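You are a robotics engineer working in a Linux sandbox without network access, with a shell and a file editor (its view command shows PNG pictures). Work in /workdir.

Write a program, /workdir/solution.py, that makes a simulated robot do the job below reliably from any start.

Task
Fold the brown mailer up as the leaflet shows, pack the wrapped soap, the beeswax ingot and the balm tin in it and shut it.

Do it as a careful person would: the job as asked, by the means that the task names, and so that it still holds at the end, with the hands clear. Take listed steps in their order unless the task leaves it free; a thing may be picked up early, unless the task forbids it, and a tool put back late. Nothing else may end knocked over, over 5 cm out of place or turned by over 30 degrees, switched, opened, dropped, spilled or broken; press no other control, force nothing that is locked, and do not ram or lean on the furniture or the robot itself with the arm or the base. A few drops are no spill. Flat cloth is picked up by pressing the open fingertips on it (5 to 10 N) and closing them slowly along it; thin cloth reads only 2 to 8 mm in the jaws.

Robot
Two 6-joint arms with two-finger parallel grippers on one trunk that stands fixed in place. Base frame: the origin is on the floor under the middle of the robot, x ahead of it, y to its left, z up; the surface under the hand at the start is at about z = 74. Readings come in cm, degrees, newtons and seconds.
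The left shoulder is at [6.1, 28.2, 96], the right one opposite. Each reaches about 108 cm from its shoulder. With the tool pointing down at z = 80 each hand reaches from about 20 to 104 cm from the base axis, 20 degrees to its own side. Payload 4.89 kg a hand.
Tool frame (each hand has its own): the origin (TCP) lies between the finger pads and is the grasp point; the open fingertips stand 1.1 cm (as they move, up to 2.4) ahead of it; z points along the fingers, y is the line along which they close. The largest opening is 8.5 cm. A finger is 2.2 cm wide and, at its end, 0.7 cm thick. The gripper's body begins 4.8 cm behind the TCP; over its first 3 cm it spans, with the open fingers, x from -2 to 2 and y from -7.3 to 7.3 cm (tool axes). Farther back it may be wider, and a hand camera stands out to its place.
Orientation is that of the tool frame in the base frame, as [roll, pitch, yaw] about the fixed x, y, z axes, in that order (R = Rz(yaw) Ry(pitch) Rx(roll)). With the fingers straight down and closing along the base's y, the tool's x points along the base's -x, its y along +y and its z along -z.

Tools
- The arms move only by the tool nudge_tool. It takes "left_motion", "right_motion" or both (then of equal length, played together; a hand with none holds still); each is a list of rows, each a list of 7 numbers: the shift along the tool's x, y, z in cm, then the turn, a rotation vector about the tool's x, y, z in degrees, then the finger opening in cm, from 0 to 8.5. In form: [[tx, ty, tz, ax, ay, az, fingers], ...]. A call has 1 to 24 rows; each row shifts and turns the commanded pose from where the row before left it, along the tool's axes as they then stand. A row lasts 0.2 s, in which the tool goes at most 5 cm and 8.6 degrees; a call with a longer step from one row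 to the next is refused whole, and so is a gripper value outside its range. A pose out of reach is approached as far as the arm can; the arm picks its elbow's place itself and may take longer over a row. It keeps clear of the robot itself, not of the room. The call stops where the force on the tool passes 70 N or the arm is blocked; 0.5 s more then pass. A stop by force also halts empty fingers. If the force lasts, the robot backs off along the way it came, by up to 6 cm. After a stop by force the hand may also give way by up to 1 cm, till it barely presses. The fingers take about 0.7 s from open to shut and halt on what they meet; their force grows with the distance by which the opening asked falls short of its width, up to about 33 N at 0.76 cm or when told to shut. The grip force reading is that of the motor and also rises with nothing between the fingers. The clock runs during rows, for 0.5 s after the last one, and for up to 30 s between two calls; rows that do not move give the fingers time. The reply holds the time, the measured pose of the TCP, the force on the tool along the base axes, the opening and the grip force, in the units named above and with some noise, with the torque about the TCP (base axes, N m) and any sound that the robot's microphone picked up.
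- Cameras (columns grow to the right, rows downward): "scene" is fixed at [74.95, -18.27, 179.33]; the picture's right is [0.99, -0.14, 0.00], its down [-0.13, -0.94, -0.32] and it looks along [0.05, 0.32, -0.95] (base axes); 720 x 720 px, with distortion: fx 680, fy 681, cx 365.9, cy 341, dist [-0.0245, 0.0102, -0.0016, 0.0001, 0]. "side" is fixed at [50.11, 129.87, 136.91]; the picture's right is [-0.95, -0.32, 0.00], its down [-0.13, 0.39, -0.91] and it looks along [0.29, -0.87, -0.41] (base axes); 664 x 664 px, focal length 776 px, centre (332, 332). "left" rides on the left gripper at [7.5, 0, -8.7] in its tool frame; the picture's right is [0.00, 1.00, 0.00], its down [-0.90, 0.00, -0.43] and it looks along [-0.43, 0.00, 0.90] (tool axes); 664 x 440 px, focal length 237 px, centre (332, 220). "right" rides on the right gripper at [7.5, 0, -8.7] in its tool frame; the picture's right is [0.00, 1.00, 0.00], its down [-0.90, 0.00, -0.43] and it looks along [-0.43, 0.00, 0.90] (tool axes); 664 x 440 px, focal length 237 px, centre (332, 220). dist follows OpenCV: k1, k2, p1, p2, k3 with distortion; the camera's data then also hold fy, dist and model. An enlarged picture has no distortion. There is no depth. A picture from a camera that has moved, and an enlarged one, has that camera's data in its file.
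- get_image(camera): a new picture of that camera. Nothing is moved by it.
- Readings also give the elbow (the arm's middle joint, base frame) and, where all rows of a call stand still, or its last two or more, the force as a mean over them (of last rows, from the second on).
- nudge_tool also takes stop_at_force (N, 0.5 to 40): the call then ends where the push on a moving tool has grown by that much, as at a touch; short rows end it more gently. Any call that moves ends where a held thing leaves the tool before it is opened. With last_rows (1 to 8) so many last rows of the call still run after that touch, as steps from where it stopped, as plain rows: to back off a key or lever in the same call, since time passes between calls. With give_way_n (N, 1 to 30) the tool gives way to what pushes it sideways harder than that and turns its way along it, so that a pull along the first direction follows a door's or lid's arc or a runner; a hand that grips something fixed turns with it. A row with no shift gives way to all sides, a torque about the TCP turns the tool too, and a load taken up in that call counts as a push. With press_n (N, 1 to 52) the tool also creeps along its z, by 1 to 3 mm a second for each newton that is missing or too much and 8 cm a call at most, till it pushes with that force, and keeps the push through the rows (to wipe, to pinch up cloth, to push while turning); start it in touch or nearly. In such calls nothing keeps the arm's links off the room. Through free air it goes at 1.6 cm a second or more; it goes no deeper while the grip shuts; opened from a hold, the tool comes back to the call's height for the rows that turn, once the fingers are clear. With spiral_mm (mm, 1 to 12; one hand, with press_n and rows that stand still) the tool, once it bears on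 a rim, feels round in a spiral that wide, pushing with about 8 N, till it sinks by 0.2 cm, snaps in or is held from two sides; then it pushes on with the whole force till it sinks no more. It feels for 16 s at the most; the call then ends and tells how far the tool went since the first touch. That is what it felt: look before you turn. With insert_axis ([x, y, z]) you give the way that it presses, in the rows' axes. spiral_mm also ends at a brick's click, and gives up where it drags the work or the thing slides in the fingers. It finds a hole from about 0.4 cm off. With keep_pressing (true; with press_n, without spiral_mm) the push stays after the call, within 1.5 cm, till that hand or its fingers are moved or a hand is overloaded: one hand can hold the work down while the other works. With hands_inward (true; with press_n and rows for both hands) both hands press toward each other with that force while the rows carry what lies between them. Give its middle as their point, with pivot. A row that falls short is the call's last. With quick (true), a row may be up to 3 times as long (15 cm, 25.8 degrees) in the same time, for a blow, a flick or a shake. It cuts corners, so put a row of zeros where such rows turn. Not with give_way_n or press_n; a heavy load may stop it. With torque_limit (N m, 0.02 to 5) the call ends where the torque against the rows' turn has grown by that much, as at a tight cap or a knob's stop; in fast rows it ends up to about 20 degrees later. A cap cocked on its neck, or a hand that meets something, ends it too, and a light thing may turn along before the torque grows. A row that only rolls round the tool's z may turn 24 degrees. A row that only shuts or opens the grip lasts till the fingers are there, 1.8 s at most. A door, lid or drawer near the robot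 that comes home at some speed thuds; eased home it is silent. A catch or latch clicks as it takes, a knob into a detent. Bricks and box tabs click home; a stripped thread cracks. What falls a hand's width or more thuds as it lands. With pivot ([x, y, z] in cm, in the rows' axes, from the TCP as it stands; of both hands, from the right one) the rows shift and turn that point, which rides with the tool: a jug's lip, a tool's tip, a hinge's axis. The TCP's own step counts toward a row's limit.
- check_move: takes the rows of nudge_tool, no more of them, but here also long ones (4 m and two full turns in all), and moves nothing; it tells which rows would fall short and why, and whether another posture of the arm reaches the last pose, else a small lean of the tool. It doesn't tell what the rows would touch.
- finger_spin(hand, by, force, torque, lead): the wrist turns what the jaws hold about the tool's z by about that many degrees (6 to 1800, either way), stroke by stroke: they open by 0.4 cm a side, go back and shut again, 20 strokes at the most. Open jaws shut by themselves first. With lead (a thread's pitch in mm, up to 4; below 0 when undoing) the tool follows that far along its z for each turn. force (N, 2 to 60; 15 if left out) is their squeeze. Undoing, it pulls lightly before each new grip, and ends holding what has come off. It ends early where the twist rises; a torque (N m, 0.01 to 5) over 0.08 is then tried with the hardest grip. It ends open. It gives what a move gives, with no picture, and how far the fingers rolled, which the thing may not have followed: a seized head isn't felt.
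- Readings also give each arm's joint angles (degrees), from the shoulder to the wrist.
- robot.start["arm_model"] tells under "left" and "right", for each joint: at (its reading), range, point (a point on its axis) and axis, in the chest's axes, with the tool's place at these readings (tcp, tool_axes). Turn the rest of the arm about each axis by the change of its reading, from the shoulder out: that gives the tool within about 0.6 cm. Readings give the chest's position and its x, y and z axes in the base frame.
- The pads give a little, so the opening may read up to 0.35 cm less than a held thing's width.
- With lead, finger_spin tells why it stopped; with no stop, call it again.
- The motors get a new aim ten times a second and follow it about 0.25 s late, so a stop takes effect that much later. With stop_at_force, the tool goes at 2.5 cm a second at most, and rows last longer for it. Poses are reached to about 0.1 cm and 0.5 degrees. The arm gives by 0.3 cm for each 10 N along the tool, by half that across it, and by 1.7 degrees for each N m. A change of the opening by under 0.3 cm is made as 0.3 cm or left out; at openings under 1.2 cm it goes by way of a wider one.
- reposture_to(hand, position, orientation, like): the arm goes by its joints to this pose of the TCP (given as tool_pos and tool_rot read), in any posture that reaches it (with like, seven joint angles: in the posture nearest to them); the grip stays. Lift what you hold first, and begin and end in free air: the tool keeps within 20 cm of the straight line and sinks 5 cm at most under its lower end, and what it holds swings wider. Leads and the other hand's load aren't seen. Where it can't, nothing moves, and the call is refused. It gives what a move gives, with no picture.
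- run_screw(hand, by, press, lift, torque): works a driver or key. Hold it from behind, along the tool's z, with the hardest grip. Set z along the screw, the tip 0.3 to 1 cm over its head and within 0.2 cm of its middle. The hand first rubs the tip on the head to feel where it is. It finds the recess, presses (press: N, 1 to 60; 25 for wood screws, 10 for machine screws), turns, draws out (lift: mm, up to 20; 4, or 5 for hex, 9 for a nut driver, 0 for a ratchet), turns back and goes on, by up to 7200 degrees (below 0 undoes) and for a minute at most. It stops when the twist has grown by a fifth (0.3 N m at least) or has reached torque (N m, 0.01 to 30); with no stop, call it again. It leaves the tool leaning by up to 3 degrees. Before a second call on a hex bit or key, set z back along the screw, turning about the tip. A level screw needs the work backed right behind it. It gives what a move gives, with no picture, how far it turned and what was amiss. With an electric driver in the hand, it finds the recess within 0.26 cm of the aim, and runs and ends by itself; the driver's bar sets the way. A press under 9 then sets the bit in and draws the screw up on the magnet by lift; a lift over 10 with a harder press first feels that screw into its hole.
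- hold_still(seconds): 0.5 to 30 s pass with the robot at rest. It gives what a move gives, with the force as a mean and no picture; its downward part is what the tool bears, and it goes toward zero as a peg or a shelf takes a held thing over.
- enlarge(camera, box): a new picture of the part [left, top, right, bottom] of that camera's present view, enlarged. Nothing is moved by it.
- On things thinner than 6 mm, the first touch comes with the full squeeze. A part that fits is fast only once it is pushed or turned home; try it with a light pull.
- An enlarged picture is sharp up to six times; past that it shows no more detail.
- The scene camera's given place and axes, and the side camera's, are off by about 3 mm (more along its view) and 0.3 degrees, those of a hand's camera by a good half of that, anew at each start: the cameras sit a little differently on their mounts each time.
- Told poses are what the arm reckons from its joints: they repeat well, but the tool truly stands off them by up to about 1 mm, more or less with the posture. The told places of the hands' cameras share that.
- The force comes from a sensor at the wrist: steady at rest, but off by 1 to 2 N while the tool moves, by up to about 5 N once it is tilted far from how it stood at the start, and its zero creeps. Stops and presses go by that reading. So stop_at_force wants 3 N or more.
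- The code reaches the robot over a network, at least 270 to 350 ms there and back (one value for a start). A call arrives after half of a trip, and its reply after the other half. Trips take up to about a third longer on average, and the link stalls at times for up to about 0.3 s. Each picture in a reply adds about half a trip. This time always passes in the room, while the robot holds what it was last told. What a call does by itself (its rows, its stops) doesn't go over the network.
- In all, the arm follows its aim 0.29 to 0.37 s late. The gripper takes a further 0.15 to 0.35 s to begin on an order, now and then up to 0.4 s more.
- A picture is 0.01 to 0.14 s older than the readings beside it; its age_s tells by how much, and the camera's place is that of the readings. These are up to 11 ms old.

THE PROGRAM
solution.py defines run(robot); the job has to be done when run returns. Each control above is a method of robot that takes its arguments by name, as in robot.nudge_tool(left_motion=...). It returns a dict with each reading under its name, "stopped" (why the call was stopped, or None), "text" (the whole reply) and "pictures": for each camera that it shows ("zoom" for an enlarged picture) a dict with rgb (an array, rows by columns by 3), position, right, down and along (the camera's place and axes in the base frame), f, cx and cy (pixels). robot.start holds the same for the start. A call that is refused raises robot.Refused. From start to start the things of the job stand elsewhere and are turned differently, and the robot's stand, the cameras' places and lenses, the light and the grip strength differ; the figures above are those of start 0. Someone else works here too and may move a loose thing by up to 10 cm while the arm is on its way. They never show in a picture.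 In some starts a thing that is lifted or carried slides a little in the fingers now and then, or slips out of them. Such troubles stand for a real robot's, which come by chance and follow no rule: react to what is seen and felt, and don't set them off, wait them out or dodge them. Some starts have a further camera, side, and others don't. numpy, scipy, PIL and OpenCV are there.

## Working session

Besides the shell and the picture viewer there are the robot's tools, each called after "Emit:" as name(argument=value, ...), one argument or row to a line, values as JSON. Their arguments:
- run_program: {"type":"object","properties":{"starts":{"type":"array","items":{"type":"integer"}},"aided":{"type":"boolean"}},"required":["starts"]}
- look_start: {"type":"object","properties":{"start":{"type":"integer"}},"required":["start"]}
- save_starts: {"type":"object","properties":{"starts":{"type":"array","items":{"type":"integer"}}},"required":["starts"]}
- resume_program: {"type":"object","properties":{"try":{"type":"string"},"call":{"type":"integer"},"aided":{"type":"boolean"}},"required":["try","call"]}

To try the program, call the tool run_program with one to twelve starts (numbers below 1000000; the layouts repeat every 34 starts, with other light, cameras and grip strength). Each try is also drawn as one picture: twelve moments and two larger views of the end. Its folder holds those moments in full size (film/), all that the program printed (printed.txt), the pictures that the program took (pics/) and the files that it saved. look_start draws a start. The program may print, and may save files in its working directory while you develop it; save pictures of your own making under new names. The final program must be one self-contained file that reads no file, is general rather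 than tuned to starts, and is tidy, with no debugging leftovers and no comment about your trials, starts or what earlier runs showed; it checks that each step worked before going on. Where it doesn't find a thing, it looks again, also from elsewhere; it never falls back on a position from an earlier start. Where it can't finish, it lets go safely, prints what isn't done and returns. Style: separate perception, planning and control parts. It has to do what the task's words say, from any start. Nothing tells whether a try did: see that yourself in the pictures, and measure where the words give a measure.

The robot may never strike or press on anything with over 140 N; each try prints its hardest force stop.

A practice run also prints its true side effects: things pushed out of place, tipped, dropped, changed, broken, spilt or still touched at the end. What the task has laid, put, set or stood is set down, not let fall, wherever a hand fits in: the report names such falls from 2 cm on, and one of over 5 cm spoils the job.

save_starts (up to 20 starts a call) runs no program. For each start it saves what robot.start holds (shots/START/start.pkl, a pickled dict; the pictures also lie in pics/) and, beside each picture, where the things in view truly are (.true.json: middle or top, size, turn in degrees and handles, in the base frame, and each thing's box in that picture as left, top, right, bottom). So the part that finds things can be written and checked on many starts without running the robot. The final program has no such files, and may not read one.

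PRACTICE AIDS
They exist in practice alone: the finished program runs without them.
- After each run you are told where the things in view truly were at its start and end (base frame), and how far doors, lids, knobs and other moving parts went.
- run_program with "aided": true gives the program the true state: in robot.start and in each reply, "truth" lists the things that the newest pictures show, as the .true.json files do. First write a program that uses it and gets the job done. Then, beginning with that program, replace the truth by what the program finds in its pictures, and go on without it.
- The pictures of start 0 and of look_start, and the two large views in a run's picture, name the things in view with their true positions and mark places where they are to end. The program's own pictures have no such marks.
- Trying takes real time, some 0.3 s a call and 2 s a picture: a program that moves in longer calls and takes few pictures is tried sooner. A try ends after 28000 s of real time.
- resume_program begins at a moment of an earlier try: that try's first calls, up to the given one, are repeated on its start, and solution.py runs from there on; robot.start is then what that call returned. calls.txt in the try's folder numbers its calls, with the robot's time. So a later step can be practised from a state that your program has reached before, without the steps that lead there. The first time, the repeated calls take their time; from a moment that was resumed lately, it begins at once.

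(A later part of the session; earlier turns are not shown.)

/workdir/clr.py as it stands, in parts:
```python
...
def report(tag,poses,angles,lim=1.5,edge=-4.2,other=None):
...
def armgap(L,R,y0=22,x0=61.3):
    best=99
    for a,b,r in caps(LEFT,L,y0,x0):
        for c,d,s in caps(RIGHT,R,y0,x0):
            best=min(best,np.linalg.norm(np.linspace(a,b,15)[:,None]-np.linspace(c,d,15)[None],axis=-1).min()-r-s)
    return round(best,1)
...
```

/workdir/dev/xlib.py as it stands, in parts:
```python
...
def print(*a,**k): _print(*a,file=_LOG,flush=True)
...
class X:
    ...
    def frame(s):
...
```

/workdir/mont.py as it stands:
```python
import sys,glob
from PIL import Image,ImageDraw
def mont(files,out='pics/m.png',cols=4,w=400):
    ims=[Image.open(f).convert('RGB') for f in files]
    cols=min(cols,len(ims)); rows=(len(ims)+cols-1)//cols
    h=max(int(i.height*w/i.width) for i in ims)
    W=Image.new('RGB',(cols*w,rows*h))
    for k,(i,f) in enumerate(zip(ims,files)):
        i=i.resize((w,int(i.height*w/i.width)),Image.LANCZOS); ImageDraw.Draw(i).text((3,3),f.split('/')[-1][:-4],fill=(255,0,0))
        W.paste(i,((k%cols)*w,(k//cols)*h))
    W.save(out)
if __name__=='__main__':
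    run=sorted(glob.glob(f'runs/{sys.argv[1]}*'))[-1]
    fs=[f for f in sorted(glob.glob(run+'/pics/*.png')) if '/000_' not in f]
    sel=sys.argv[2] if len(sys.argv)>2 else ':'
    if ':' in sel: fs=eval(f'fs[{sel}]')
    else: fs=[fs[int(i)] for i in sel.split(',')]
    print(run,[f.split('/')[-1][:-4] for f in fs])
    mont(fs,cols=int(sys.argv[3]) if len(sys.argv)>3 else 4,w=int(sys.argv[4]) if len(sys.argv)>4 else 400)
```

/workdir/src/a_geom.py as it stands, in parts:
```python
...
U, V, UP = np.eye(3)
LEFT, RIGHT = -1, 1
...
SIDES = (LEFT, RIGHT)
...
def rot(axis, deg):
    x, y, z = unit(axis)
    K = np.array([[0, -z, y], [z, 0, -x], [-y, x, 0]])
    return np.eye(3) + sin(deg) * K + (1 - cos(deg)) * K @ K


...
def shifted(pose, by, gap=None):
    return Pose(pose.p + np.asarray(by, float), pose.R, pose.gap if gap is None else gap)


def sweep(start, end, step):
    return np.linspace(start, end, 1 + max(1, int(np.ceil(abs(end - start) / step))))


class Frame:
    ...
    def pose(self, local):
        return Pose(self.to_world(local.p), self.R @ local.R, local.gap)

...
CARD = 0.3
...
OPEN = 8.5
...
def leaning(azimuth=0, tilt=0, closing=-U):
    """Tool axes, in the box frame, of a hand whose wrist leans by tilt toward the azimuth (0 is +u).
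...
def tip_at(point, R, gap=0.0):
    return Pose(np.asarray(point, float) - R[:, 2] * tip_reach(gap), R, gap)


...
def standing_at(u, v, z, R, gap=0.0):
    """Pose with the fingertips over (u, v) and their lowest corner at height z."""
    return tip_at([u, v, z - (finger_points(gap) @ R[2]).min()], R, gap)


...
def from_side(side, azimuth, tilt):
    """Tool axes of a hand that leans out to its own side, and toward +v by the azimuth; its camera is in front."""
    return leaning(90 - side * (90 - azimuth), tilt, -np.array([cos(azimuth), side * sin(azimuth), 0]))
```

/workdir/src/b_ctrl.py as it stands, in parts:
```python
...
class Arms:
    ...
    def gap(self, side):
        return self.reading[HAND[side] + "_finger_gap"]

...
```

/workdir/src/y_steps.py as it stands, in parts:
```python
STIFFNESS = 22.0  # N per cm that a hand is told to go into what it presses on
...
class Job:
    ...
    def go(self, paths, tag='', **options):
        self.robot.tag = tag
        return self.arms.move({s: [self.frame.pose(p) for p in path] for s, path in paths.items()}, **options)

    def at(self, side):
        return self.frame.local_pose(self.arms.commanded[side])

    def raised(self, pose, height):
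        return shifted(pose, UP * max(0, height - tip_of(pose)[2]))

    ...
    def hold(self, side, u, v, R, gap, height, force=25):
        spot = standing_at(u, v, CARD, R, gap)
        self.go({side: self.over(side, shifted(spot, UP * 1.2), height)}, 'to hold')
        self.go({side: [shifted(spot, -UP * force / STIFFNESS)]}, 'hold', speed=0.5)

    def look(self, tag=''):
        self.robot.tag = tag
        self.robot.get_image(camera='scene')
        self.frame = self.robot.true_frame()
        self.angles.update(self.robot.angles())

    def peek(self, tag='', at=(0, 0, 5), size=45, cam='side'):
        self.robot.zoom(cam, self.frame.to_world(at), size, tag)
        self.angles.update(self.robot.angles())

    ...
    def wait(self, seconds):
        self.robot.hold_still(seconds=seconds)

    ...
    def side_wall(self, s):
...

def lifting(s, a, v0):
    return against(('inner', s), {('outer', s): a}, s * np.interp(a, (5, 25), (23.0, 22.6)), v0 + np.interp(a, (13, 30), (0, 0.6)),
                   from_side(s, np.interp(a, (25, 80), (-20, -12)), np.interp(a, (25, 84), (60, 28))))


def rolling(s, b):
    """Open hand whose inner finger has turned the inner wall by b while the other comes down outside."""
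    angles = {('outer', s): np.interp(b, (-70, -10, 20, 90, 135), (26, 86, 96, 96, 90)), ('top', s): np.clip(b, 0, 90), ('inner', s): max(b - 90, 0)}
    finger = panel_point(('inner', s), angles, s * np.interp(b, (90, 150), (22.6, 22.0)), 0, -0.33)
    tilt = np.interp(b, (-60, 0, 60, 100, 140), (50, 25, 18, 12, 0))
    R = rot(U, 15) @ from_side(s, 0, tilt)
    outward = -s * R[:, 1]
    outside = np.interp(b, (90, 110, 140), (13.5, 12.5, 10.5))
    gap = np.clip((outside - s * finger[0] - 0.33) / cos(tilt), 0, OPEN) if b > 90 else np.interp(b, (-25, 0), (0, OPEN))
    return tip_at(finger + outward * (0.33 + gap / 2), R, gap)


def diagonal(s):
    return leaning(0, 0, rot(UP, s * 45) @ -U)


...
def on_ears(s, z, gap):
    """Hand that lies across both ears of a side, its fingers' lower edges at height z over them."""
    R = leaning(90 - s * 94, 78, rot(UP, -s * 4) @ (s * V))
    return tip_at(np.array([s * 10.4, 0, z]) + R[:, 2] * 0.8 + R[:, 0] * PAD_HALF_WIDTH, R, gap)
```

View /workdir/pics/m.png

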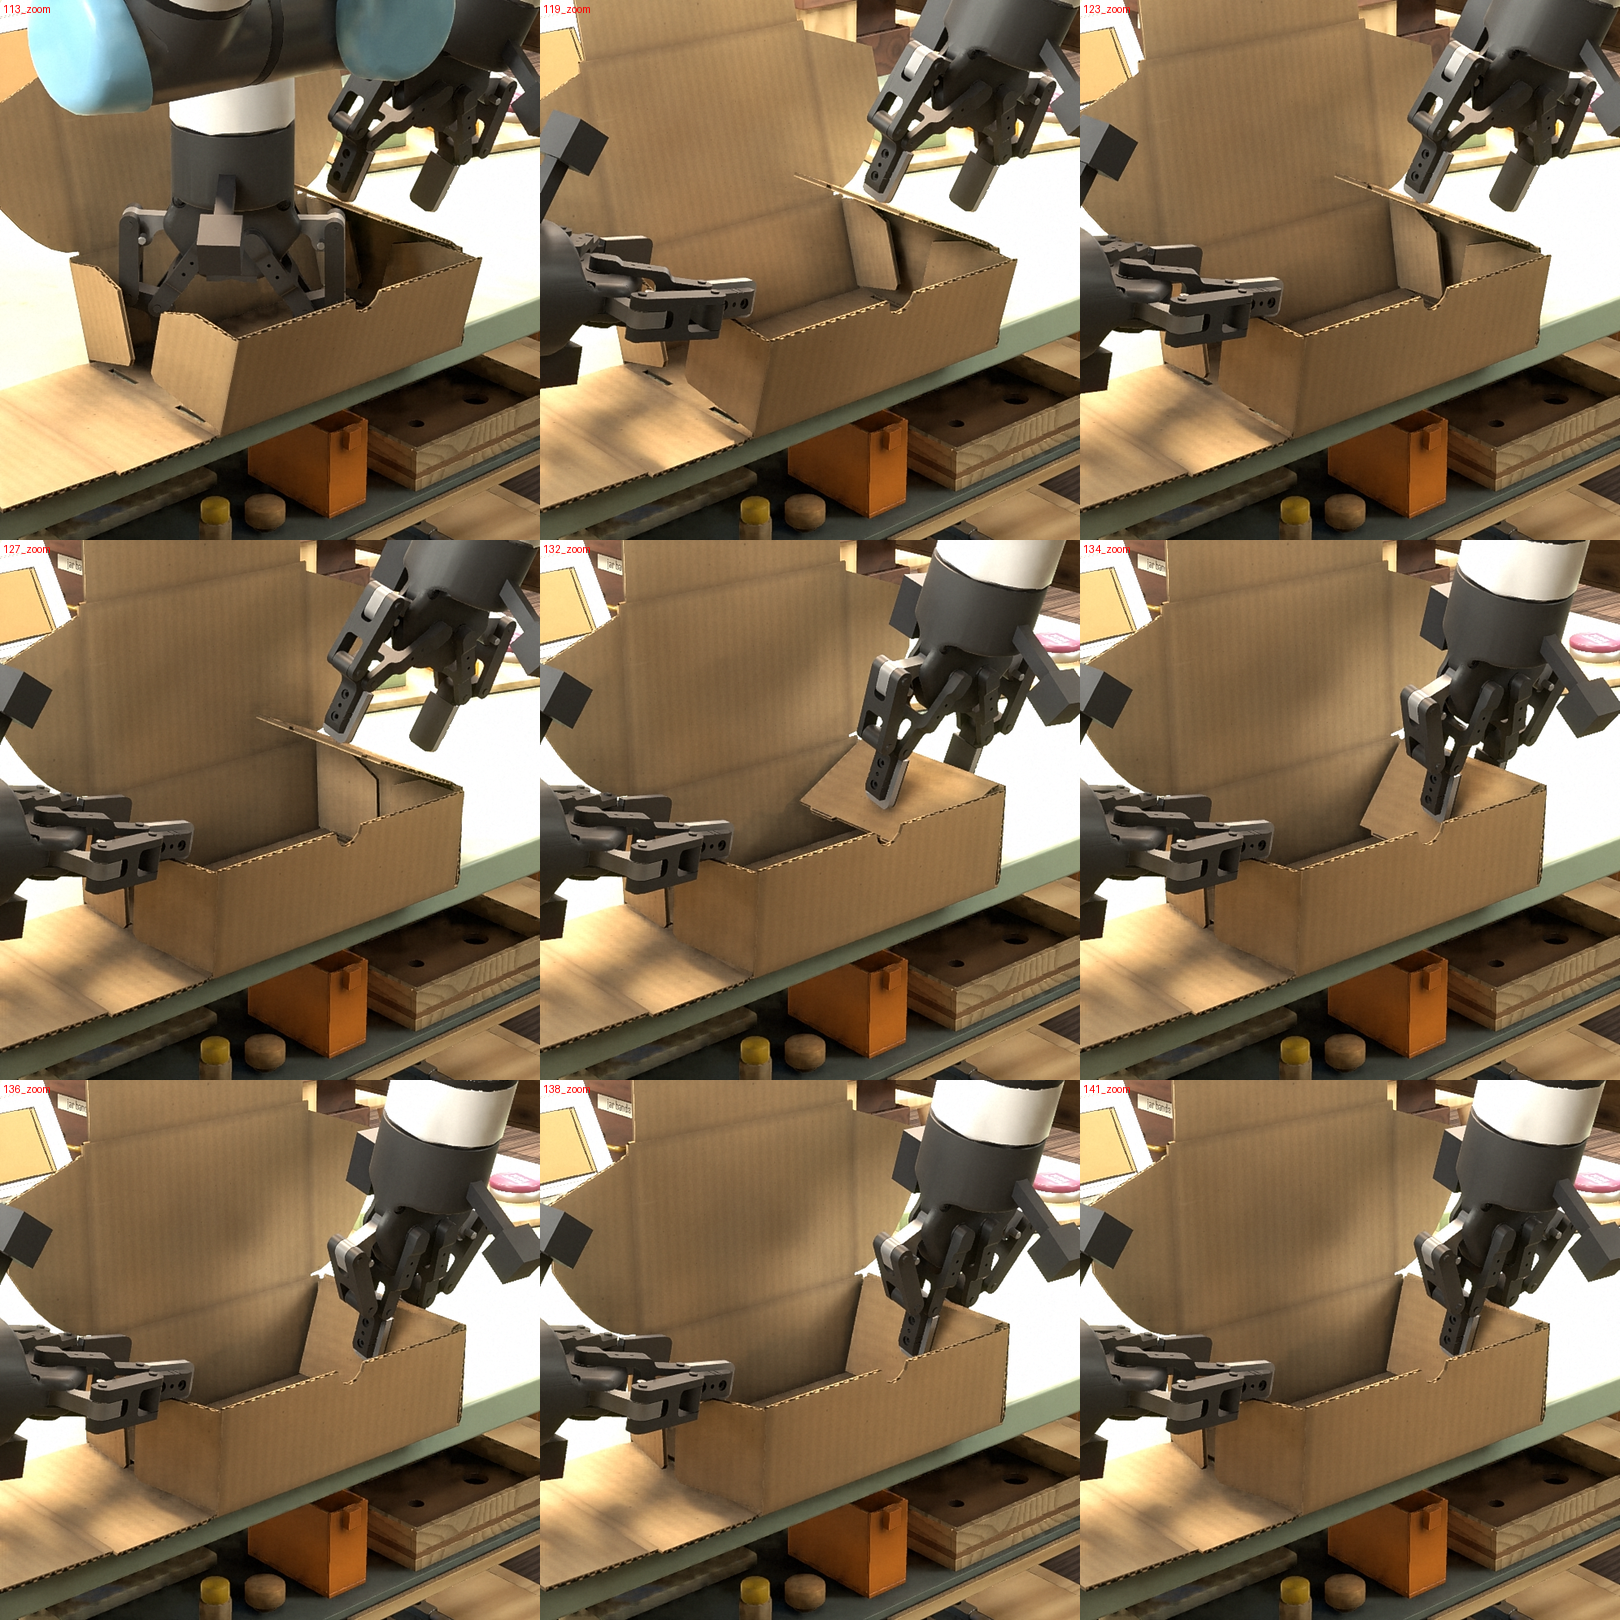

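```bash
cd /workdir; sed -i "s/ g{g} p{r\[h+'_joint angles'\]\[0\]:.0f}\"/ g{g}\/{r[h+'_gripper_force']:.0f} p{r[h+'_joint angles'][0]:.0f}\"/" src/x_dev.py; grep -n "g{g}" src/x_dev.py | cut -c1-50; sed -n '100,113p' runs/026_start33/calls.txt; cat > src/e16.py <<'EOF'
def main(j):
    r=j.robot; j.look('resume'); s=RIGHT
    j.arms.commanded[s]=j.arms.commanded[s]._replace(gap=3.3)
    def pinch(gap,z,tilt=0):
        R=rot(U,15)@from_side(s,0,tilt)
        return tip_at((s*(10.5-gap/2),0,z),R,gap)
    j.go({s:[pinch(g,4.0) for g in sweep(3.3,2.0,.3)]},'in'); j.peek('', (s*8,0,4),24)
    for g in (1.6,1.2,0.9):
        j.go({s:[pinch(g,4.0)]*3},'in'); j.peek('', (s*8,0,4),24)
    j.go({s:[j.at(s)._replace(gap=0)]*4},'squeeze'); j.wait(3)
    j.peek('', (s*8,0,4),24)
    for k in range(2):
        j.go({s:[pinch(1.2,4.0,t)._replace(gap=0) for t in (0,4,8,4,0,-4,-8,-4,0)]},'rock')
        j.peek('', (s*8,0,4),24)
    j.look()
EOF
./mk e16
```

```text
36:                        o+=f" | {h[0]} {f.to_lo
100 246.8 s enlarge
101 249.7 s nudge_tool
102 249.9 s enlarge
103 252.6 s nudge_tool
104 252.9 s enlarge
105 255.6 s nudge_tool
106 255.9 s enlarge
107 258.4 s nudge_tool
108 258.7 s enlarge
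109 261.0 s nudge_tool
110 261.3 s enlarge
111 263.9 s nudge_tool
112 264.1 s enlarge
113 264.6 s get_image
```

Emit:
resume_program(
  try="026_start33",
  call=106,
  aided=true,
)

```text
start 33: the program ran to its end; ended at 283 s after 19 calls; force stops 0; side effects: order box right side is still touched; order box right inner is still touched; picture: runs/027_start33/film.png
truly, at the start (base frame, cm): brown mailer middle [73.3, 28.8, 74.1], turned -97.0 degrees; wrapped soap middle [89.6, -13.8, 75.8], turned -15.0 degrees; brown mailer inside top [73.7, 28.8, 74.3], turned -97.0 degrees; beeswax ingot middle [87.5, -21.7, 75.7], turned -15.0 degrees; balm tin middle [85.5, -29.7, 75.7], turned -15.0 degrees; brown mailer front wall middle [63.6, 30.0, 74.1], turned to 0.0 degrees (shut 90.0, open 0.0); brown mailer right front ear middle [62.2, 17.2, 74.1], turned to -0.0 degrees (shut 90.0, open 0.0); brown mailer right outer wall middle [71.7, 15.2, 74.1], turned to 0.0 degrees (shut 90.0, open 0.0); brown mailer right wall top middle [71.3, 11.5, 74.1], turned to 0.0 degrees (shut 90.0, open 0.0); brown mailer back wall middle [83.0, 27.7, 74.1], turned to -0.0 degrees (shut 90.0, open 0.0); brown mailer right inner wall middle [70.8, 7.8, 74.1], turned to 0.0 degrees (shut 90.0, open 0.0); brown mailer left front ear middle [65.2, 42.8, 74.1], turned to -0.0 degrees (shut 90.0, open 0.0); brown mailer right back ear middle [81.4, 14.9, 74.1], turned to 0.0 degrees (shut 90.0, open 0.0); brown mailer left outer wall middle [74.9, 42.5, 74.1], turned to 0.0 degrees (shut 90.0, open 0.0); brown mailer left wall top middle [75.3, 46.2, 74.1], turned to 0.0 degrees (shut 90.0, open 0.0); brown mailer left back ear middle [84.4, 40.5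, 74.1], turned to 0.0 degrees (shut 90.0, open 0.0)
truly, at the end (base frame, cm): brown mailer middle [61.5, 22.2, 74.1], turned -91.0 degrees; wrapped soap middle [89.6, -13.8, 75.8], turned -15.0 degrees; brown mailer inside top [61.9, 22.2, 74.3], turned -91.0 degrees; beeswax ingot middle [87.5, -21.7, 75.7], turned -15.0 degrees; balm tin middle [85.5, -29.7, 75.7], turned -15.0 degrees; brown mailer right wall top middle [61.4, 12.2, 81.1], turned to 73.1 degrees (shut 90.0, open 0.0); brown mailer right inner wall middle [61.4, 12.5, 77.8], turned to 107.0 degrees (shut 90.0, open 0.0); brown mailer right outer wall middle [61.4, 11.9, 77.6], turned to 89.9 degrees (shut 90.0, open 0.0); brown mailer right front ear middle [57.5, 12.2, 77.7], turned to 89.6 degrees (shut 90.0, open 0.0); brown mailer right back ear middle [65.1, 12.2, 77.6], turned to 89.6 degrees (shut 90.0, open 0.0); brown mailer left front ear middle [57.5, 33.3, 77.7], turned to 69.1 degrees (shut 90.0, open 0.0); brown mailer left back ear middle [65.5, 33.1, 77.6], turned to 71.6 degrees (shut 90.0, open 0.0); brown mailer left outer wall middle [61.6, 36.0, 74.2], turned to 0.1 degrees (shut 90.0, open 0.0); brown mailer left lid wing middle [68.9, 33.9, 87.2], turned to 0.0 degrees (shut 90.0, open 0.0); brown mailer left wall top middle [61.6, 39.7, 74.2], turned to -0.1 degrees (shut 90.0, open 0.0); brown mailer right lid wing middle [68.7, 10.4, 87.2], turned to 0.0 degrees (shut 90.0, open 0.0)
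truly, parts that move: brown mailer front wall turns from 90 (shut) to 0 (open) degrees: 0 at the start, 0 to 76 on the way, 75.9 at the end; brown mailer right front ear turns from 90 (shut) to 0 (open) degrees: -0 at the start, -0 to 107.6 on the way, 89.6 at the end; brown mailer right outer wall turns from 90 (shut) to 0 (open) degrees: 0 at the start, 0 to 94.3 on the way, 89.9 at the end; brown mailer right wall top turns from 90 (shut) to 0 (open) degrees: 0 at the start, -0.5 to 97.9 on the way, 73.1 at the end; brown mailer back wall turns from 90 (shut) to 0 (open) degrees: -0 at the start, -0 to 72.9 on the way, 72.9 at the end; brown mailer right inner wall turns from 90 (shut) to 0 (open) degrees: 0 at the start, 0 to 109.7 on the way, 107 at the end; brown mailer left front ear turns from 90 (shut) to 0 (open) degrees: -0 at the start, -0 to 84.6 on the way, 69.1 at the end; brown mailer right back ear turns from 90 (shut) to 0 (open) degrees: 0 at the start, 0 to 105.2 on the way, 89.6 at the end
```

```bash
cd /workdir; ./lg 027 +1 255 | sed 's/LOOK [a-z]* //; s/ L\(top\|inner\|outer\)=[-0-9.]*//g' ; python3 mont.py 027 2,4,5,7 4 440
```

```text
/workdir/runs/027_start33
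[1] resume ([61.4, 22.1, 74.1], -91.0, 0) Rtop=97.9 Rinner=45.5 Router=88.8 Rfear=89.8 Rbear=89.4 Lfear=75.2 Lbear=78.7
[2] in t=259.8 stopped in row 6 (right hand): the held thing left the tool; the commanded pose is now the measured one | r [9.53 0.01 3.93] F[-1.2 -0.2 1.4] g2.04/2 p38
[3] t=261.8 | r [ 9.52 -0.08 4.05] F[-0.9 0.3 -0.7] g2.07/2 p38
[4] ([61.5, 22.1, 74.2], -90.0, 0) Rtop=97.8 Rinner=62.0 Router=89.1 Rfear=89.5 Rbear=89.5 Lfear=74.4 Lbear=78.4
[5] ([61.5, 22.1, 74.2], -90.0, 0) Rtop=97.8 Rinner=62.0 Router=89.1 Rfear=89.5 Rbear=89.5 Lfear=74.4 Lbear=78.4
[6] in t=264.9 | r [ 9.73 -0.01 4.07] F[-0.4 -0.3 0.8] g1.93/11 p38
[7] ([61.5, 22.0, 74.2], -90.0, 0) Rtop=97.3 Rinner=64.7 Router=89.2 Rfear=89.5 Rbear=89.5 Lfear=73.1 Lbear=77.0
[8] in t=266.9 | r [ 9.9 -0. 4.11] F[-1.5 -0.2 1.6] g1.85/30 p38
[9] ([61.5, 21.8, 74.2], -90.0, 0) Rtop=92.8 Rinner=70.7 Router=89.2 Rfear=89.5 Rbear=89.5 Lfear=71.5 Lbear=74.7
[10] in t=268.9 | r [10.01 -0.05 4.09] F[-1.3 -0.2 1.9] g1.85/30 p37
[11] ([61.5, 21.7, 74.2], -90.0, 0) Rtop=92.3 Rinner=71.4 Router=89.1 Rfear=89.5 Rbear=89.5 Lfear=70.7 Lbear=73.2
[12] squeeze t=271.1 | r [10.02 -0.05 4.09] F[-0.5 -0.2 2.3] g1.85/30 p37
[13] t=274.8 
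[14] ([61.5, 21.7, 74.2], -90.0, 0) Rtop=90.8 Rinner=73.6 Router=89.1 Rfear=89.5 Rbear=89.5 Lfear=70.7 Lbear=73.0
[15] rock t=278.8 | r [ 9.95 -0.08 4.1 ] F[-0.2 -0.3 3. ] g0.92/25 p38
[16] ([61.4, 22.2, 74.1], -90.0, 0) Rtop=70.4 Rinner=109.7 Router=90.0 Rfear=89.6 Rbear=89.6 Lfear=70.5 Lbear=73.2
[17] rock t=282.0 | r [ 9.93 -0.07 4.05] F[-1.5 -1.4 2.6] g0.92/24 p38
[18] ([61.5, 22.2, 74.1], -91.0, 0) Rtop=73.1 Rinner=107.0 Router=89.9 Rfear=89.6 Rbear=89.6 Lfear=69.1 Lbear=71.6
[19] ([61.5, 22.2, 74.1], -91.0, 0) Rtop=73.1 Rinner=107.0 Router=89.9 Rfear=89.6 Rbear=89.6 Lfear=69.1 Lbear=71.6
runs/027_start33 ['140_side', '143_zoom', '145_zoom', '151_zoom']
```

View /workdir/pics/m.png

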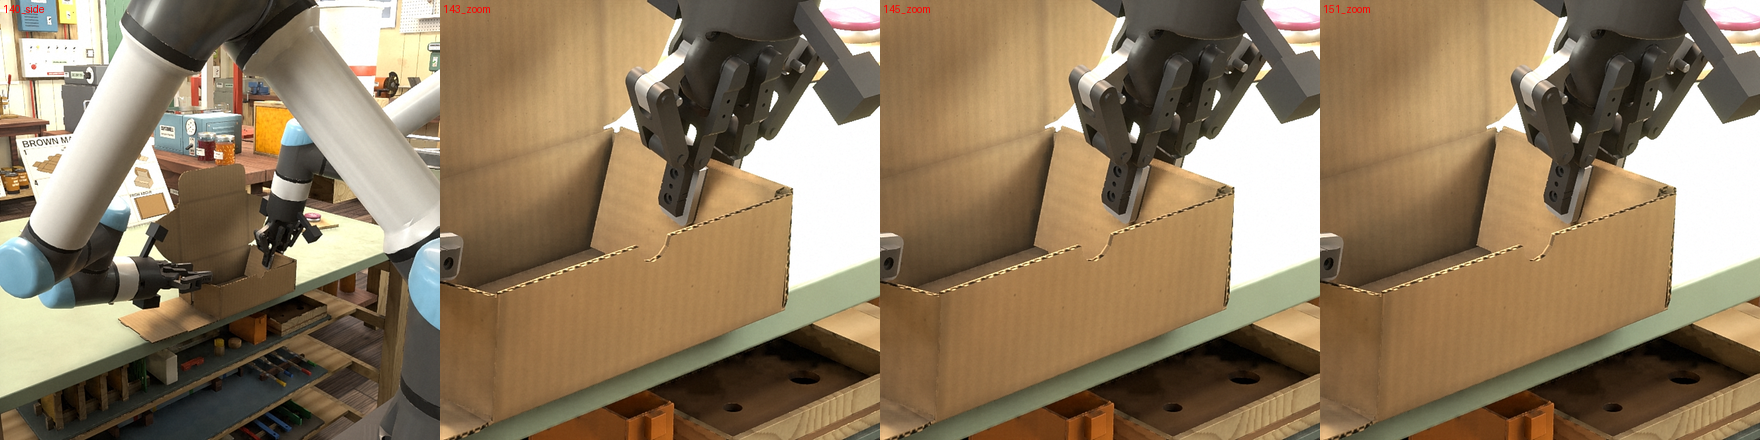

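```bash
cd /workdir; tail -n 4 runs/027_start33/calls.txt; cat > src/e17.py <<'EOF'
def main(j):
    r=j.robot; j.look('resume'); s=RIGHT
    j.arms.commanded[s]=j.arms.commanded[s]._replace(gap=0)
    def pinch(gap,z,tilt=0):
        R=rot(U,15)@from_side(s,0,tilt)
        return tip_at((s*(9.98),0,z),R,gap)
    j.go({s:[pinch(1.35,4.0)]*4},'loose'); j.peek('', (s*8,0,4),24)
    j.go({s:[pinch(1.35,3.0)]},'down',speed=.3); j.peek('', (s*8,0,4),24)
    j.go({s:[pinch(1.35,2.6)]},'down',speed=.3); j.peek('', (s*8,0,4),24)
    j.go({s:[pinch(1.35,4)]+[pinch(3.5,4)]*4},'open'); j.peek('', (s*8,0,4),24)
    j.go({s:[pinch(3.5,10),tip_at((22,-4,14),leaning(),3.5)],-s:[shifted(j.at(-s),(0,0,2)),shifted(j.at(-s),(-8,0,4))]},'up'); j.peek('', (s*8,0,4),24)
    j.look()
EOF
./mk e17
```

```text
122 279.1 s enlarge
123 282.0 s nudge_tool
124 282.2 s enlarge
125 282.7 s get_image
```

Emit:
resume_program(
  try="027_start33",
  call=122,
  aided=true,
)

```text
start 33: the program ran to its end; ended at 293 s after 13 calls; force stops 0; side effects: none; picture: runs/028_start33/film.png
truly, at the start (base frame, cm): brown mailer middle [73.3, 28.8, 74.1], turned -97.0 degrees; wrapped soap middle [89.6, -13.8, 75.8], turned -15.0 degrees; brown mailer inside top [73.7, 28.8, 74.3], turned -97.0 degrees; beeswax ingot middle [87.5, -21.7, 75.7], turned -15.0 degrees; balm tin middle [85.5, -29.7, 75.7], turned -15.0 degrees; brown mailer front wall middle [63.6, 30.0, 74.1], turned to 0.0 degrees (shut 90.0, open 0.0); brown mailer right front ear middle [62.2, 17.2, 74.1], turned to -0.0 degrees (shut 90.0, open 0.0); brown mailer right outer wall middle [71.7, 15.2, 74.1], turned to 0.0 degrees (shut 90.0, open 0.0); brown mailer right wall top middle [71.3,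 11.5, 74.1], turned to 0.0 degrees (shut 90.0, open 0.0); brown mailer back wall middle [83.0, 27.7, 74.1], turned to -0.0 degrees (shut 90.0, open 0.0); brown mailer right inner wall middle [70.8, 7.8, 74.1], turned to 0.0 degrees (shut 90.0, open 0.0); brown mailer left front ear middle [65.2, 42.8, 74.1], turned to -0.0 degrees (shut 90.0, open 0.0); brown mailer right back ear middle [81.4, 14.9, 74.1], turned to 0.0 degrees (shut 90.0, open 0.0); brown mailer left outer wall middle [74.9, 42.5, 74.1], turned to 0.0 degrees (shut 90.0, open 0.0); brown mailer left wall top middle [75.3, 46.2, 74.1], turned to 0.0 degrees (shut 90.0, open 0.0); brown mailer left back ear middle [84.4, 40.5, 74.1], turned to 0.0 degrees (shut 90.0, open 0.0)
truly, at the end (base frame, cm): brown mailer middle [61.5, 22.2, 74.1], turned -90.0 degrees; wrapped soap middle [89.6, -13.8, 75.8], turned -15.0 degrees; brown mailer inside top [61.9, 22.2, 74.3], turned -90.0 degrees; beeswax ingot middle [87.5, -21.7, 75.7], turned -15.0 degrees; balm tin middle [85.5, -29.7, 75.7], turned -15.0 degrees; brown mailer left lid wing middle [69.4, 33.9, 87.2], turned to 0.0 degrees (shut 90.0, open 0.0); brown mailer left wall top middle [61.6, 39.7, 74.2], turned to -0.0 degrees (shut 90.0, open 0.0); brown mailer left inner wall middle [61.6, 43.4, 74.2], turned to -0.0 degrees (shut 90.0, open 0.0); brown mailer left front ear middle [57.5, 33.2, 77.7], turned to 70.5 degrees (shut 90.0, open 0.0); brown mailer left back ear middle [65.6, 33.0, 77.7], turned to 73.2 degrees (shut 90.0, open 0.0); brown mailer left outer wall middle [61.6, 36.0, 74.2], turned to 0.1 degrees (shut 90.0, open 0.0); brown mailer right wall top middle [61.4, 12.2, 81.1], turned to 72.8 degrees (shut 90.0, open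 0.0); brown mailer right lid wing middle [69.3, 10.4, 87.2], turned to 0.0 degrees (shut 90.0, open 0.0); brown mailer right front ear middle [57.5, 12.2, 77.7], turned to 89.6 degrees (shut 90.0, open 0.0); brown mailer right outer wall middle [61.4, 11.9, 77.6], turned to 89.9 degrees (shut 90.0, open 0.0); brown mailer right inner wall middle [61.4, 12.6, 77.8], turned to 106.4 degrees (shut 90.0, open 0.0)
truly, parts that move: brown mailer front wall turns from 90 (shut) to 0 (open) degrees: 0 at the start, 0 to 83.4 on the way, 83.4 at the end; brown mailer right front ear turns from 90 (shut) to 0 (open) degrees: -0 at the start, -0 to 89.8 on the way, 89.6 at the end; brown mailer right outer wall turns from 90 (shut) to 0 (open) degrees: 0 at the start, 0 to 90 on the way, 89.9 at the end; brown mailer right wall top turns from 90 (shut) to 0 (open) degrees: 0 at the start, 0 to 97.9 on the way, 72.8 at the end; brown mailer back wall turns from 90 (shut) to 0 (open) degrees: -0 at the start, -0 to -0 on the way, -0 at the end; brown mailer right inner wall turns from 90 (shut) to 0 (open) degrees: 0 at the start, 0 to 109.7 on the way, 106.4 at the end; brown mailer left front ear turns from 90 (shut) to 0 (open) degrees: -0 at the start, -0 to 75.2 on the way, 70.5 at the end; brown mailer right back ear turns from 90 (shut) to 0 (open) degrees: 0 at the start, 0 to 89.6 on the way, 89.6 at the end
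```

```bash
cd /workdir; ./lg 028 +1 255 | sed 's/LOOK [a-z]* //; s/ L\(top\|inner\|outer\)=[-0-9.]*//g' ; python3 mont.py 028 2,4,5,6 4 440
```

```text
/workdir/runs/028_start33
[1] resume ([61.4, 22.2, 74.1], -90.0, 0) Rtop=70.4 Rinner=109.7 Router=90.0 Rfear=89.6 Rbear=89.6 Lfear=70.5 Lbear=73.2
[2] loose t=281.4 | r [10.01 0.05 3.89] F[ 0. -0.6 -0.2] g1.32/0 p37
[3] ([61.5, 22.2, 74.1], -90.0, 0) Rtop=72.8 Rinner=106.4 Router=89.9 Rfear=89.6 Rbear=89.6 Lfear=70.5 Lbear=73.2
[4] ([61.5, 22.2, 74.1], -90.0, 0) Rtop=72.8 Rinner=106.4 Router=89.9 Rfear=89.6 Rbear=89.6 Lfear=70.5 Lbear=73.2
[5] down t=284.1 | r [10.01 0.06 2.87] F[-0.4 -0.9 1.2] g1.32/0 p37
[6] ([61.5, 22.2, 74.1], -90.0, 0) Rinner=106.4 Router=89.9 Rtop=72.8 Rfear=89.6 Rbear=89.6 Lfear=70.5 Lbear=73.2
[7] down t=285.9 | r [10.01 0.07 2.5 ] F[0.1 0.2 0.2] g1.32/0 p37
[8] ([61.5, 22.2, 74.1], -90.0, 0) Rinner=106.4 Router=89.9 Rtop=72.8 Rfear=89.6 Rbear=89.6 Lfear=70.5 Lbear=73.2 front=83.4
[9] open t=288.2 | r [10.04 0.02 3.93] F[-0.1 -0.3 -0.2] g3.53/0 p37
[10] ([61.5, 22.2, 74.1], -90.0, 0) Rtop=72.8 Rinner=106.4 Router=89.9 Rfear=89.6 Rbear=89.6 Lfear=70.5 Lbear=73.2
[11] up t=291.5 | l [-17.09 0.07 11.23] F[ 0.3 0.3 -1. ] g4.93/0 p-36 | r [22.08 -3.95 13.89] F[-0.7 -0.2 -0.6] g3.53/0 p28
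[12] ([61.5, 22.2, 74.1], -90.0, 0) Lfear=70.5 Lbear=73.2 Rtop=72.8 Rfear=89.6 Router=89.9 Rinner=106.4
[13] ([61.5, 22.2, 74.1], -90.0, 0) Lfear=70.5 Lbear=73.2 Rtop=72.8 Rfear=89.6 Router=89.9 Rinner=106.4
runs/028_start33 ['158_side', '161_zoom', '163_zoom', '165_zoom']
```

View /workdir/pics/m.png

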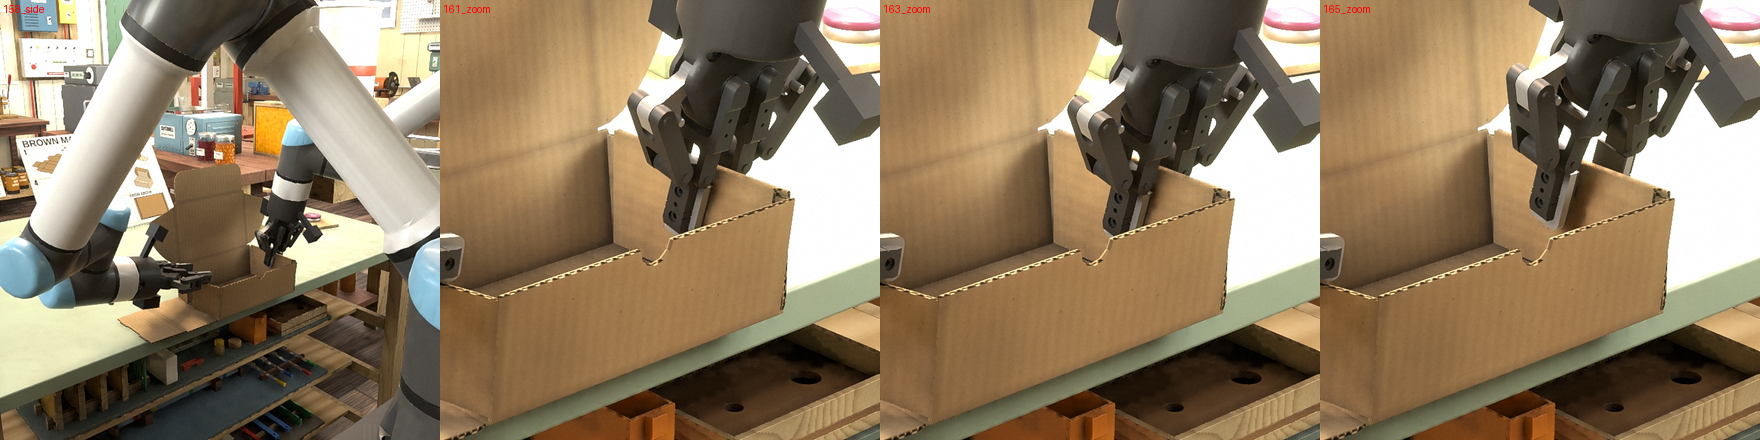

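```bash
cd /workdir; python3 - <<'EOF'
p='src/y_steps.py'; s=open(p).read()
s=s.replace("s * np.interp(b, (90, 150), (22.6, 22.0))","s * np.interp(b, (90, 150), (22.6, 23.0))")
a=s.index("\n\ndef lifting(")
s=s[:a]+'''
    def roll_over(self, s, first):
        self.go({s: [shifted(rolling(s, -60), (s * 2, 0, 0))] + [rolling(s, b) for b in sweep(-60, 68, 5)]}, 'roll')
        if first:
            self.go({-s: [self.raised(self.at(-s), 10), tip_at((-s * 16, -4, 12), leaning(180, 30), OPEN),
                          shifted(on_ears(-s, 10, OPEN), (-s * 6, -2, 0)), on_ears(-s, 9, OPEN), on_ears(-s, 7.8, OPEN)]}, 'holder to ears')
            self.look()
            self.go({-s: [on_ears(-s, z, g) for z, g in ((6.9, 8.5), (6.6, 7.5), (6.25, 6.5), (5.95, 5.6))]}, 'press', speed=0.15)
        else:
            self.go({-s: [self.raised(self.at(-s), 10), tip_at((-s * 18, -4, 13), leaning(-90, 10), 5)]}, 'holder away')
        self.look()
        self.go({s: [rolling(s, b) for b in sweep(68, 150, 4)]}, 'roll in')
        self.peek('', (s * 8, 0, 4), 24)
        self.go({s: [on_wall(s, 2.0, 2.2, offset=-0.6)] * 3 + [on_wall(s, 2.2, 1.2)._replace(gap=0)] * 4}, 'squeeze')
        self.peek('', (s * 8, 0, 4), 24)
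        for _ in range(3):
            if self.arms.gap(s) < 1.1:
                break
            self.go({s: [on_wall(s, 2.2, 1.2, t)._replace(gap=0) for t in (0, 4, 8, 4, 0, -4, -8, -4, 0)]}, 'rock')
            self.peek('', (s * 8, 0, 4), 24)
        self.go({s: [on_wall(s, 2.2, 1.35)] * 3}, 'loosen')
        self.peek('', (s * 8, 0, 4), 24)
        self.go({s: [on_wall(s, 2.2, 2.5)] * 2 + [on_wall(s, 8.5, 2.5), on_wall(s, 8.5, 0), on_wall(s, 8.5, 0)]}, 'above')
        self.peek('', (s * 8, 0, 4), 24)
        self.go({s: [on_wall(s, 6.4, 0, offset=-0.2)]}, 'seat', speed=0.3, stop_at_force=20)
        self.peek('', (s * 8, 0, 4), 24)
        self.go({s: [on_wall(s, 10, 0), tip_at((s * 20, -4, 14), leaning(-90, 10))],
                 -s: [shifted(self.at(-s), (0, 0, 2)), shifted(self.at(-s), (-s * 8, 0, 4))]}, 'away')
        self.peek('', (s * 8, 0, 4), 24)
'''+s[a:]
s+='''

def on_wall(s, z, gap, tilt=0, offset=0.0):
    """Hand astride a side wall, its fingertips at height z."""
    return tip_at((s * (9.98 + offset), 0, z), rot(U, 15) @ from_side(s, 0, tilt), gap)
'''
open(p,'w').write(s)
EOF
cat > src/e18.py <<'EOF'
def main(j):
    r=j.robot; j.look('resume')
    j.arms.commanded[LEFT]=j.frame.pose(shifted(standing_at(-3.5,0,CARD,diagonal(LEFT),7),-UP*45/STIFFNESS))
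    j.arms.commanded[RIGHT]=j.arms.commanded[RIGHT]._replace(gap=0)
    j.roll_over(RIGHT,True)
    j.look()
    s=LEFT
    j.go({s: [tip_at((s * 26, -6, 12), from_side(s, -20, 40),0)]}, 'out')
    j.hold(-s,-s*3.0,0,diagonal(-s),6,12,40)
    j.look()
    j.side_wall(s)
    j.roll_over(s,False)
    j.look()
EOF
./mk e18; sed -n '82,86p' runs/026_start33/calls.txt;  cat > /tmp/t.py <<'EOF'
exec(open('/workdir/clr.py').read())
exec(open('/workdir/src/y_steps.py').read())
A={'front':85,'back':85,**{(e,k):90 for e in ('front ear','back ear') for k in SIDES},**{(e,RIGHT):90 for e in ('outer','top','inner')}}
h=standing_at(3,0,.3,diagonal(RIGHT),6)
for b in (-10,30,68):
  report(b,[h],[{**A,('outer',LEFT):94,('top',LEFT):max(b,0)}],lim=3,other=rolling(LEFT,b)); print(armgap(rolling(LEFT,b),h))
EOF
python3 /tmp/t.py
```

```text
82 215.9 s enlarge
83 218.6 s nudge_tool
84 218.9 s get_image
85 224.8 s nudge_tool
86 226.5 s nudge_tool
-10 pad-floor -0.0@0; pad-table 0.3@0; link-Rinner 1.2@0; link-front 1.4@0; link-back 1.4@0; link-Rtop 1.5@0; link-Rback ear 1.5@0; conn-lid 1.6@0; link-lid 1.6@0; link-Router 1.9@0; body-lid 1.9@0; link-floor 2.2@0; body-Rtop 2.2@0; body-Rinner 2.3@0; link-table 2.5@0; body-back 2.5@0; body-front 2.5@0; link-Rwing 2.6@0; body-Router 2.7@0; pad-front 2.9@0; pad-back 2.9@0; cam-Rtop 2.9@0
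15.0
30 pad-floor -0.0@0; pad-table 0.3@0; link-Rinner 1.2@0; link-front 1.4@0; link-back 1.4@0; link-Rtop 1.5@0; link-Rback ear 1.5@0; conn-lid 1.6@0; link-lid 1.6@0; link-Router 1.9@0; body-lid 1.9@0; link-floor 2.2@0; body-Rtop 2.2@0; body-Rinner 2.3@0; link-table 2.5@0; body-back 2.5@0; body-front 2.5@0; link-Rwing 2.6@0; body-Router 2.7@0; pad-front 2.9@0; pad-back 2.9@0; cam-Rtop 2.9@0; hand-other 4.4@0
9.9
68 pad-floor -0.0@0; pad-table 0.3@0; link-Linner 0.7@0; body-Linner 1.0@0; link-Rinner 1.2@0; link-front 1.4@0; link-back 1.4@0; link-Rtop 1.5@0; link-Rback ear 1.5@0; conn-lid 1.6@0; link-lid 1.6@0; link-Router 1.9@0; body-lid 1.9@0; conn-Linner 2.0@0; hand-other 2.0@0; link-floor 2.2@0; body-Rtop 2.2@0; body-Rinner 2.3@0; link-table 2.5@0; body-back 2.5@0; body-front 2.5@0; link-Rwing 2.6@0; body-Router 2.7@0; pad-front 2.9@0; pad-back 2.9@0; cam-Rtop 2.9@0
6.7
```

Emit:
resume_program(
  try="026_start33",
  call=84,
  aided=true,
)

```text
start 33: the program ran to its end; ended at 273 s after 28 calls; force stops 1, the hardest at 77 N; side effects: none; picture: runs/029_start33/film.png
truly, at the start (base frame, cm): brown mailer middle [73.3, 28.8, 74.1], turned -97.0 degrees; wrapped soap middle [89.6, -13.8, 75.8], turned -15.0 degrees; brown mailer inside top [73.7, 28.8, 74.3], turned -97.0 degrees; beeswax ingot middle [87.5, -21.7, 75.7], turned -15.0 degrees; balm tin middle [85.5, -29.7, 75.7], turned -15.0 degrees; brown mailer front wall middle [63.6, 30.0, 74.1], turned to 0.0 degrees (shut 90.0, open 0.0); brown mailer right front ear middle [62.2, 17.2, 74.1], turned to -0.0 degrees (shut 90.0, open 0.0); brown mailer right outer wall middle [71.7, 15.2, 74.1], turned to 0.0 degrees (shut 90.0, open 0.0); brown mailer right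 wall top middle [71.3, 11.5, 74.1], turned to 0.0 degrees (shut 90.0, open 0.0); brown mailer back wall middle [83.0, 27.7, 74.1], turned to -0.0 degrees (shut 90.0, open 0.0); brown mailer right inner wall middle [70.8, 7.8, 74.1], turned to 0.0 degrees (shut 90.0, open 0.0); brown mailer left front ear middle [65.2, 42.8, 74.1], turned to -0.0 degrees (shut 90.0, open 0.0); brown mailer right back ear middle [81.4, 14.9, 74.1], turned to 0.0 degrees (shut 90.0, open 0.0); brown mailer left outer wall middle [74.9, 42.5, 74.1], turned to 0.0 degrees (shut 90.0, open 0.0); brown mailer left wall top middle [75.3, 46.2, 74.1], turned to 0.0 degrees (shut 90.0, open 0.0); brown mailer left back ear middle [84.4, 40.5, 74.1], turned to 0.0 degrees (shut 90.0, open 0.0)
truly, at the end (base frame, cm): brown mailer middle [55.4, 11.4, 74.1], turned -85.0 degrees; wrapped soap middle [89.6, -13.8, 75.8], turned -15.0 degrees; brown mailer inside top [55.8, 11.4, 74.3], turned -85.0 degrees; beeswax ingot middle [87.5, -21.7, 75.7], turned -15.0 degrees; balm tin middle [85.5, -29.7, 75.7], turned -15.0 degrees; brown mailer back wall middle [62.4, 12.0, 77.5], turned to 79.0 degrees (shut 90.0, open 0.0); brown mailer right back ear middle [60.4, 1.7, 77.9], turned to 89.0 degrees (shut 90.0, open 0.0); brown mailer front wall middle [48.5, 10.8, 77.5], turned to 80.8 degrees (shut 90.0, open 0.0); brown mailer right inner wall middle [56.3, 0.2, 81.4], turned to 70.0 degrees (shut 90.0, open 0.0); brown mailer right front ear middle [52.1, 0.8, 77.8], turned to 84.2 degrees (shut 90.0, open 0.0); brown mailer right outer wall middle [56.4, -0.9, 76.9], turned to 53.5 degrees (shut 90.0, open 0.0); brown mailer lid middle [64.3, 12.1, 86.9], turned to -0.9 degrees (shut 90.0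, open 0.0); brown mailer right wall top middle [56.6, -2.9, 80.0], turned to 38.2 degrees (shut 90.0, open 0.0); brown mailer left back ear middle [59.1, 23.4, 77.8], turned to 54.2 degrees (shut 90.0, open 0.0); brown mailer left front ear middle [50.2, 22.0, 77.8], turned to 68.5 degrees (shut 90.0, open 0.0); brown mailer right lid wing middle [65.3, 0.4, 87.0], turned to 0.1 degrees (shut 90.0, open 0.0)
truly, parts that move: brown mailer front wall turns from 90 (shut) to 0 (open) degrees: 0 at the start, 0 to 90.5 on the way, 80.8 at the end; brown mailer right front ear turns from 90 (shut) to 0 (open) degrees: -0 at the start, -0 to 108 on the way, 84.2 at the end; brown mailer right outer wall turns from 90 (shut) to 0 (open) degrees: 0 at the start, 0 to 94.4 on the way, 53.5 at the end; brown mailer right wall top turns from 90 (shut) to 0 (open) degrees: 0 at the start, -0.5 to 70.6 on the way, 38.2 at the end; brown mailer back wall turns from 90 (shut) to 0 (open) degrees: -0 at the start, -0 to 88.7 on the way, 79 at the end; brown mailer right inner wall turns from 90 (shut) to 0 (open) degrees: 0 at the start, 0 to 117.4 on the way, 70 at the end; brown mailer left front ear turns from 90 (shut) to 0 (open) degrees: -0 at the start, -0 to 84.6 on the way, 68.5 at the end; brown mailer right back ear turns from 90 (shut) to 0 (open) degrees: 0 at the start, 0 to 156.9 on the way, 89 at the end
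FAIL the arm was stopped: stopped in row 7 (right hand): the force on the tool passed its limit at 77 N (the readings are from after the stop); the commanded pose is now the measured one
```

```bash
cd /workdir; ./lg 029 +1 255 | sed 's/LOOK [a-z]* //; s/ L\(top\|inner\|outer\)=[-0-9.]*//g' | head -24 ; python3 mont.py 029 1:9 4 440
```

```text
/workdir/runs/029_start33
[1] resume ([61.3, 21.9, 74.1], -91.0, 0) front=76.0 Lfear=84.6 back=72.9 Lbear=82.6 Rinner=1.3 Rtop=1.3 Rfear=84.1 Router=42.9 Rbear=82.3
[2] roll t=225.3 | l [-3.56 0.11 0.18] F[-1. -5.8 42.1] g7.56/21 p3 | r [10.52 0.37 9.58] F[2.6 1.8 2.1] g8.57/0 p30
[3] t=227.4 | l [-3.56 0.11 0.18] F[-1.4 -5.6 41.7] g7.56/22 p3 | r [8.89 0.27 7.68] F[2.2 0.5 3.3] g8.6/1 p33
[4] holder to ears t=228.7 stopped in row 3 (left hand): the held thing left the tool; the commanded pose is now the measured one | l [-3.6 -0.05 6.92] F[-0.4 0.5 -0.2] g6.92/0 p3 | r [8.87 0.33 7.6 ] F[ 1.5 -0.7 3.7] g8.6/0 p33
[5] t=234.6 | l [-9.32 0.04 8.73] F[ 0.1 -0.2 -0.5] g8.37/0 p-28
[6] ([61.4, 22.4, 74.1], -91.0, 0) Rtop=53.1 Rinner=17.8 Router=93.2 Rfear=102.7 Lfear=84.4 Rbear=104.3 Lbear=82.4
[7] press t=239.1 | l [-9.48 0.12 7.21] F[-1.8 0.5 13.3] g5.57/0 p-30
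[8] ([61.4, 22.4, 74.1], -91.0, 0) Rtop=58.8 Rinner=16.1 Router=90.3 Lfear=77.7 Lbear=77.8 Rbear=90.0 Rfear=90.0
[9] roll in t=245.4 stopped in row 22 (right hand): the held thing left the tool; the commanded pose is now the measured one | l [-9.42 0.09 7.31] F[ 0. -0.7 5.6] g5.52/0 p-30 | r [8.79 0.02 2.78] F[0.6 0.1 1.2] g3.53/2 p38
[10] t=246.5 | l [-9.43 0.09 7.34] F[-0.2 -0.5 5.8] g5.49/0 p-30 | r [8.74 0.04 2.78] F[ 2.5 -0.6 2.3] g3.56/3 p39
[11] ([61.4, 22.4, 74.1], -91.0, 0) Rinner=78.8 Router=90.3 Rtop=70.6 Rfear=89.9 Rbear=89.9 Lfear=79.4 Lbear=78.4 front=89.7
[12] ([61.4, 22.4, 74.1], -91.0, 0) Rinner=78.8 Router=90.3 Rtop=70.6 Rfear=89.9 Rbear=89.9 Lfear=79.4 Lbear=78.4 front=89.7
[13] squeeze t=249.7 | l [-9.41 0.08 7.32] F[ 0.8 -0.9 6. ] g5.43/0 p-30 | r [9.91 0.04 2.15] F[-2.6 0.3 -0.4] g0.92/30 p38
[14] ([61.5, 22.5, 74.2], -91.0, 0) Rinner=110.9 Router=90.0 Rtop=69.1 Rfear=89.6 Rbear=89.6 Lfear=77.2 Lbear=76.5
[15] loosen t=252.1 | l [-9.41 0.08 7.32] F[ 0.3 -0.8 5.6] g5.43/0 p-30 | r [9.9 0.04 2.15] F[-1.5 0.2 -0.3] g1.37/1 p38
[16] ([61.5, 22.5, 74.2], -91.0, 0) Rinner=108.3 Router=89.8 Rtop=68.8 Rfear=89.6 Rbear=89.6 Lfear=76.8 Lbear=76.2
[17] above t=256.1 | r [9.99 0.03 8.42] F[-0.3 -0.9 -1.6] g1.09/30 p38
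[18] ([61.6, 21.5, 75.7], -91.0, 8) Rtop=58.9 Rinner=116.6 Router=90.1 Rfear=89.7 Lfear=66.3 Lbear=68.3 Rbear=89.7
[19] seat t=260.0 | r [9.74 0.01 6.42] F[ 0.6 -0.6 -0.3] g0.95/30 p38
[20] ([61.6, 22.4, 74.6], -91.0, 3) Rtop=64.0 Rinner=115.8 Router=90.2 Rfear=89.8 Lfear=71.6 Lbear=68.3 Rbear=89.8
[21] away t=262.2 | l [-17.47 0.05 11.16] F[0.2 0.5 0. ] g5.49/0 p-36 | r [19.97 -4.06 14.01] F[-0.5 -0.3 -0.3] g0.92/30 p32
[22] ([56.9, 12.4, 82.5], -91.0, 5) Rtop=62.3 Rinner=117.4 Router=90.3 Rfear=89.9 Rbear=89.9 front=88.7 back=85.7
[23] ([56.9, 12.4, 82.5], -91.0, 5) Rtop=62.4 Rinner=117.3 Router=90.3 Rfear=89.9 Rbear=89.9 front=88.7 back=85.7
runs/029_start33 ['112_scene', '118_scene', '120_scene', '123_side', '124_zoom', '126_zoom', '129_zoom', '131_zoom']
```

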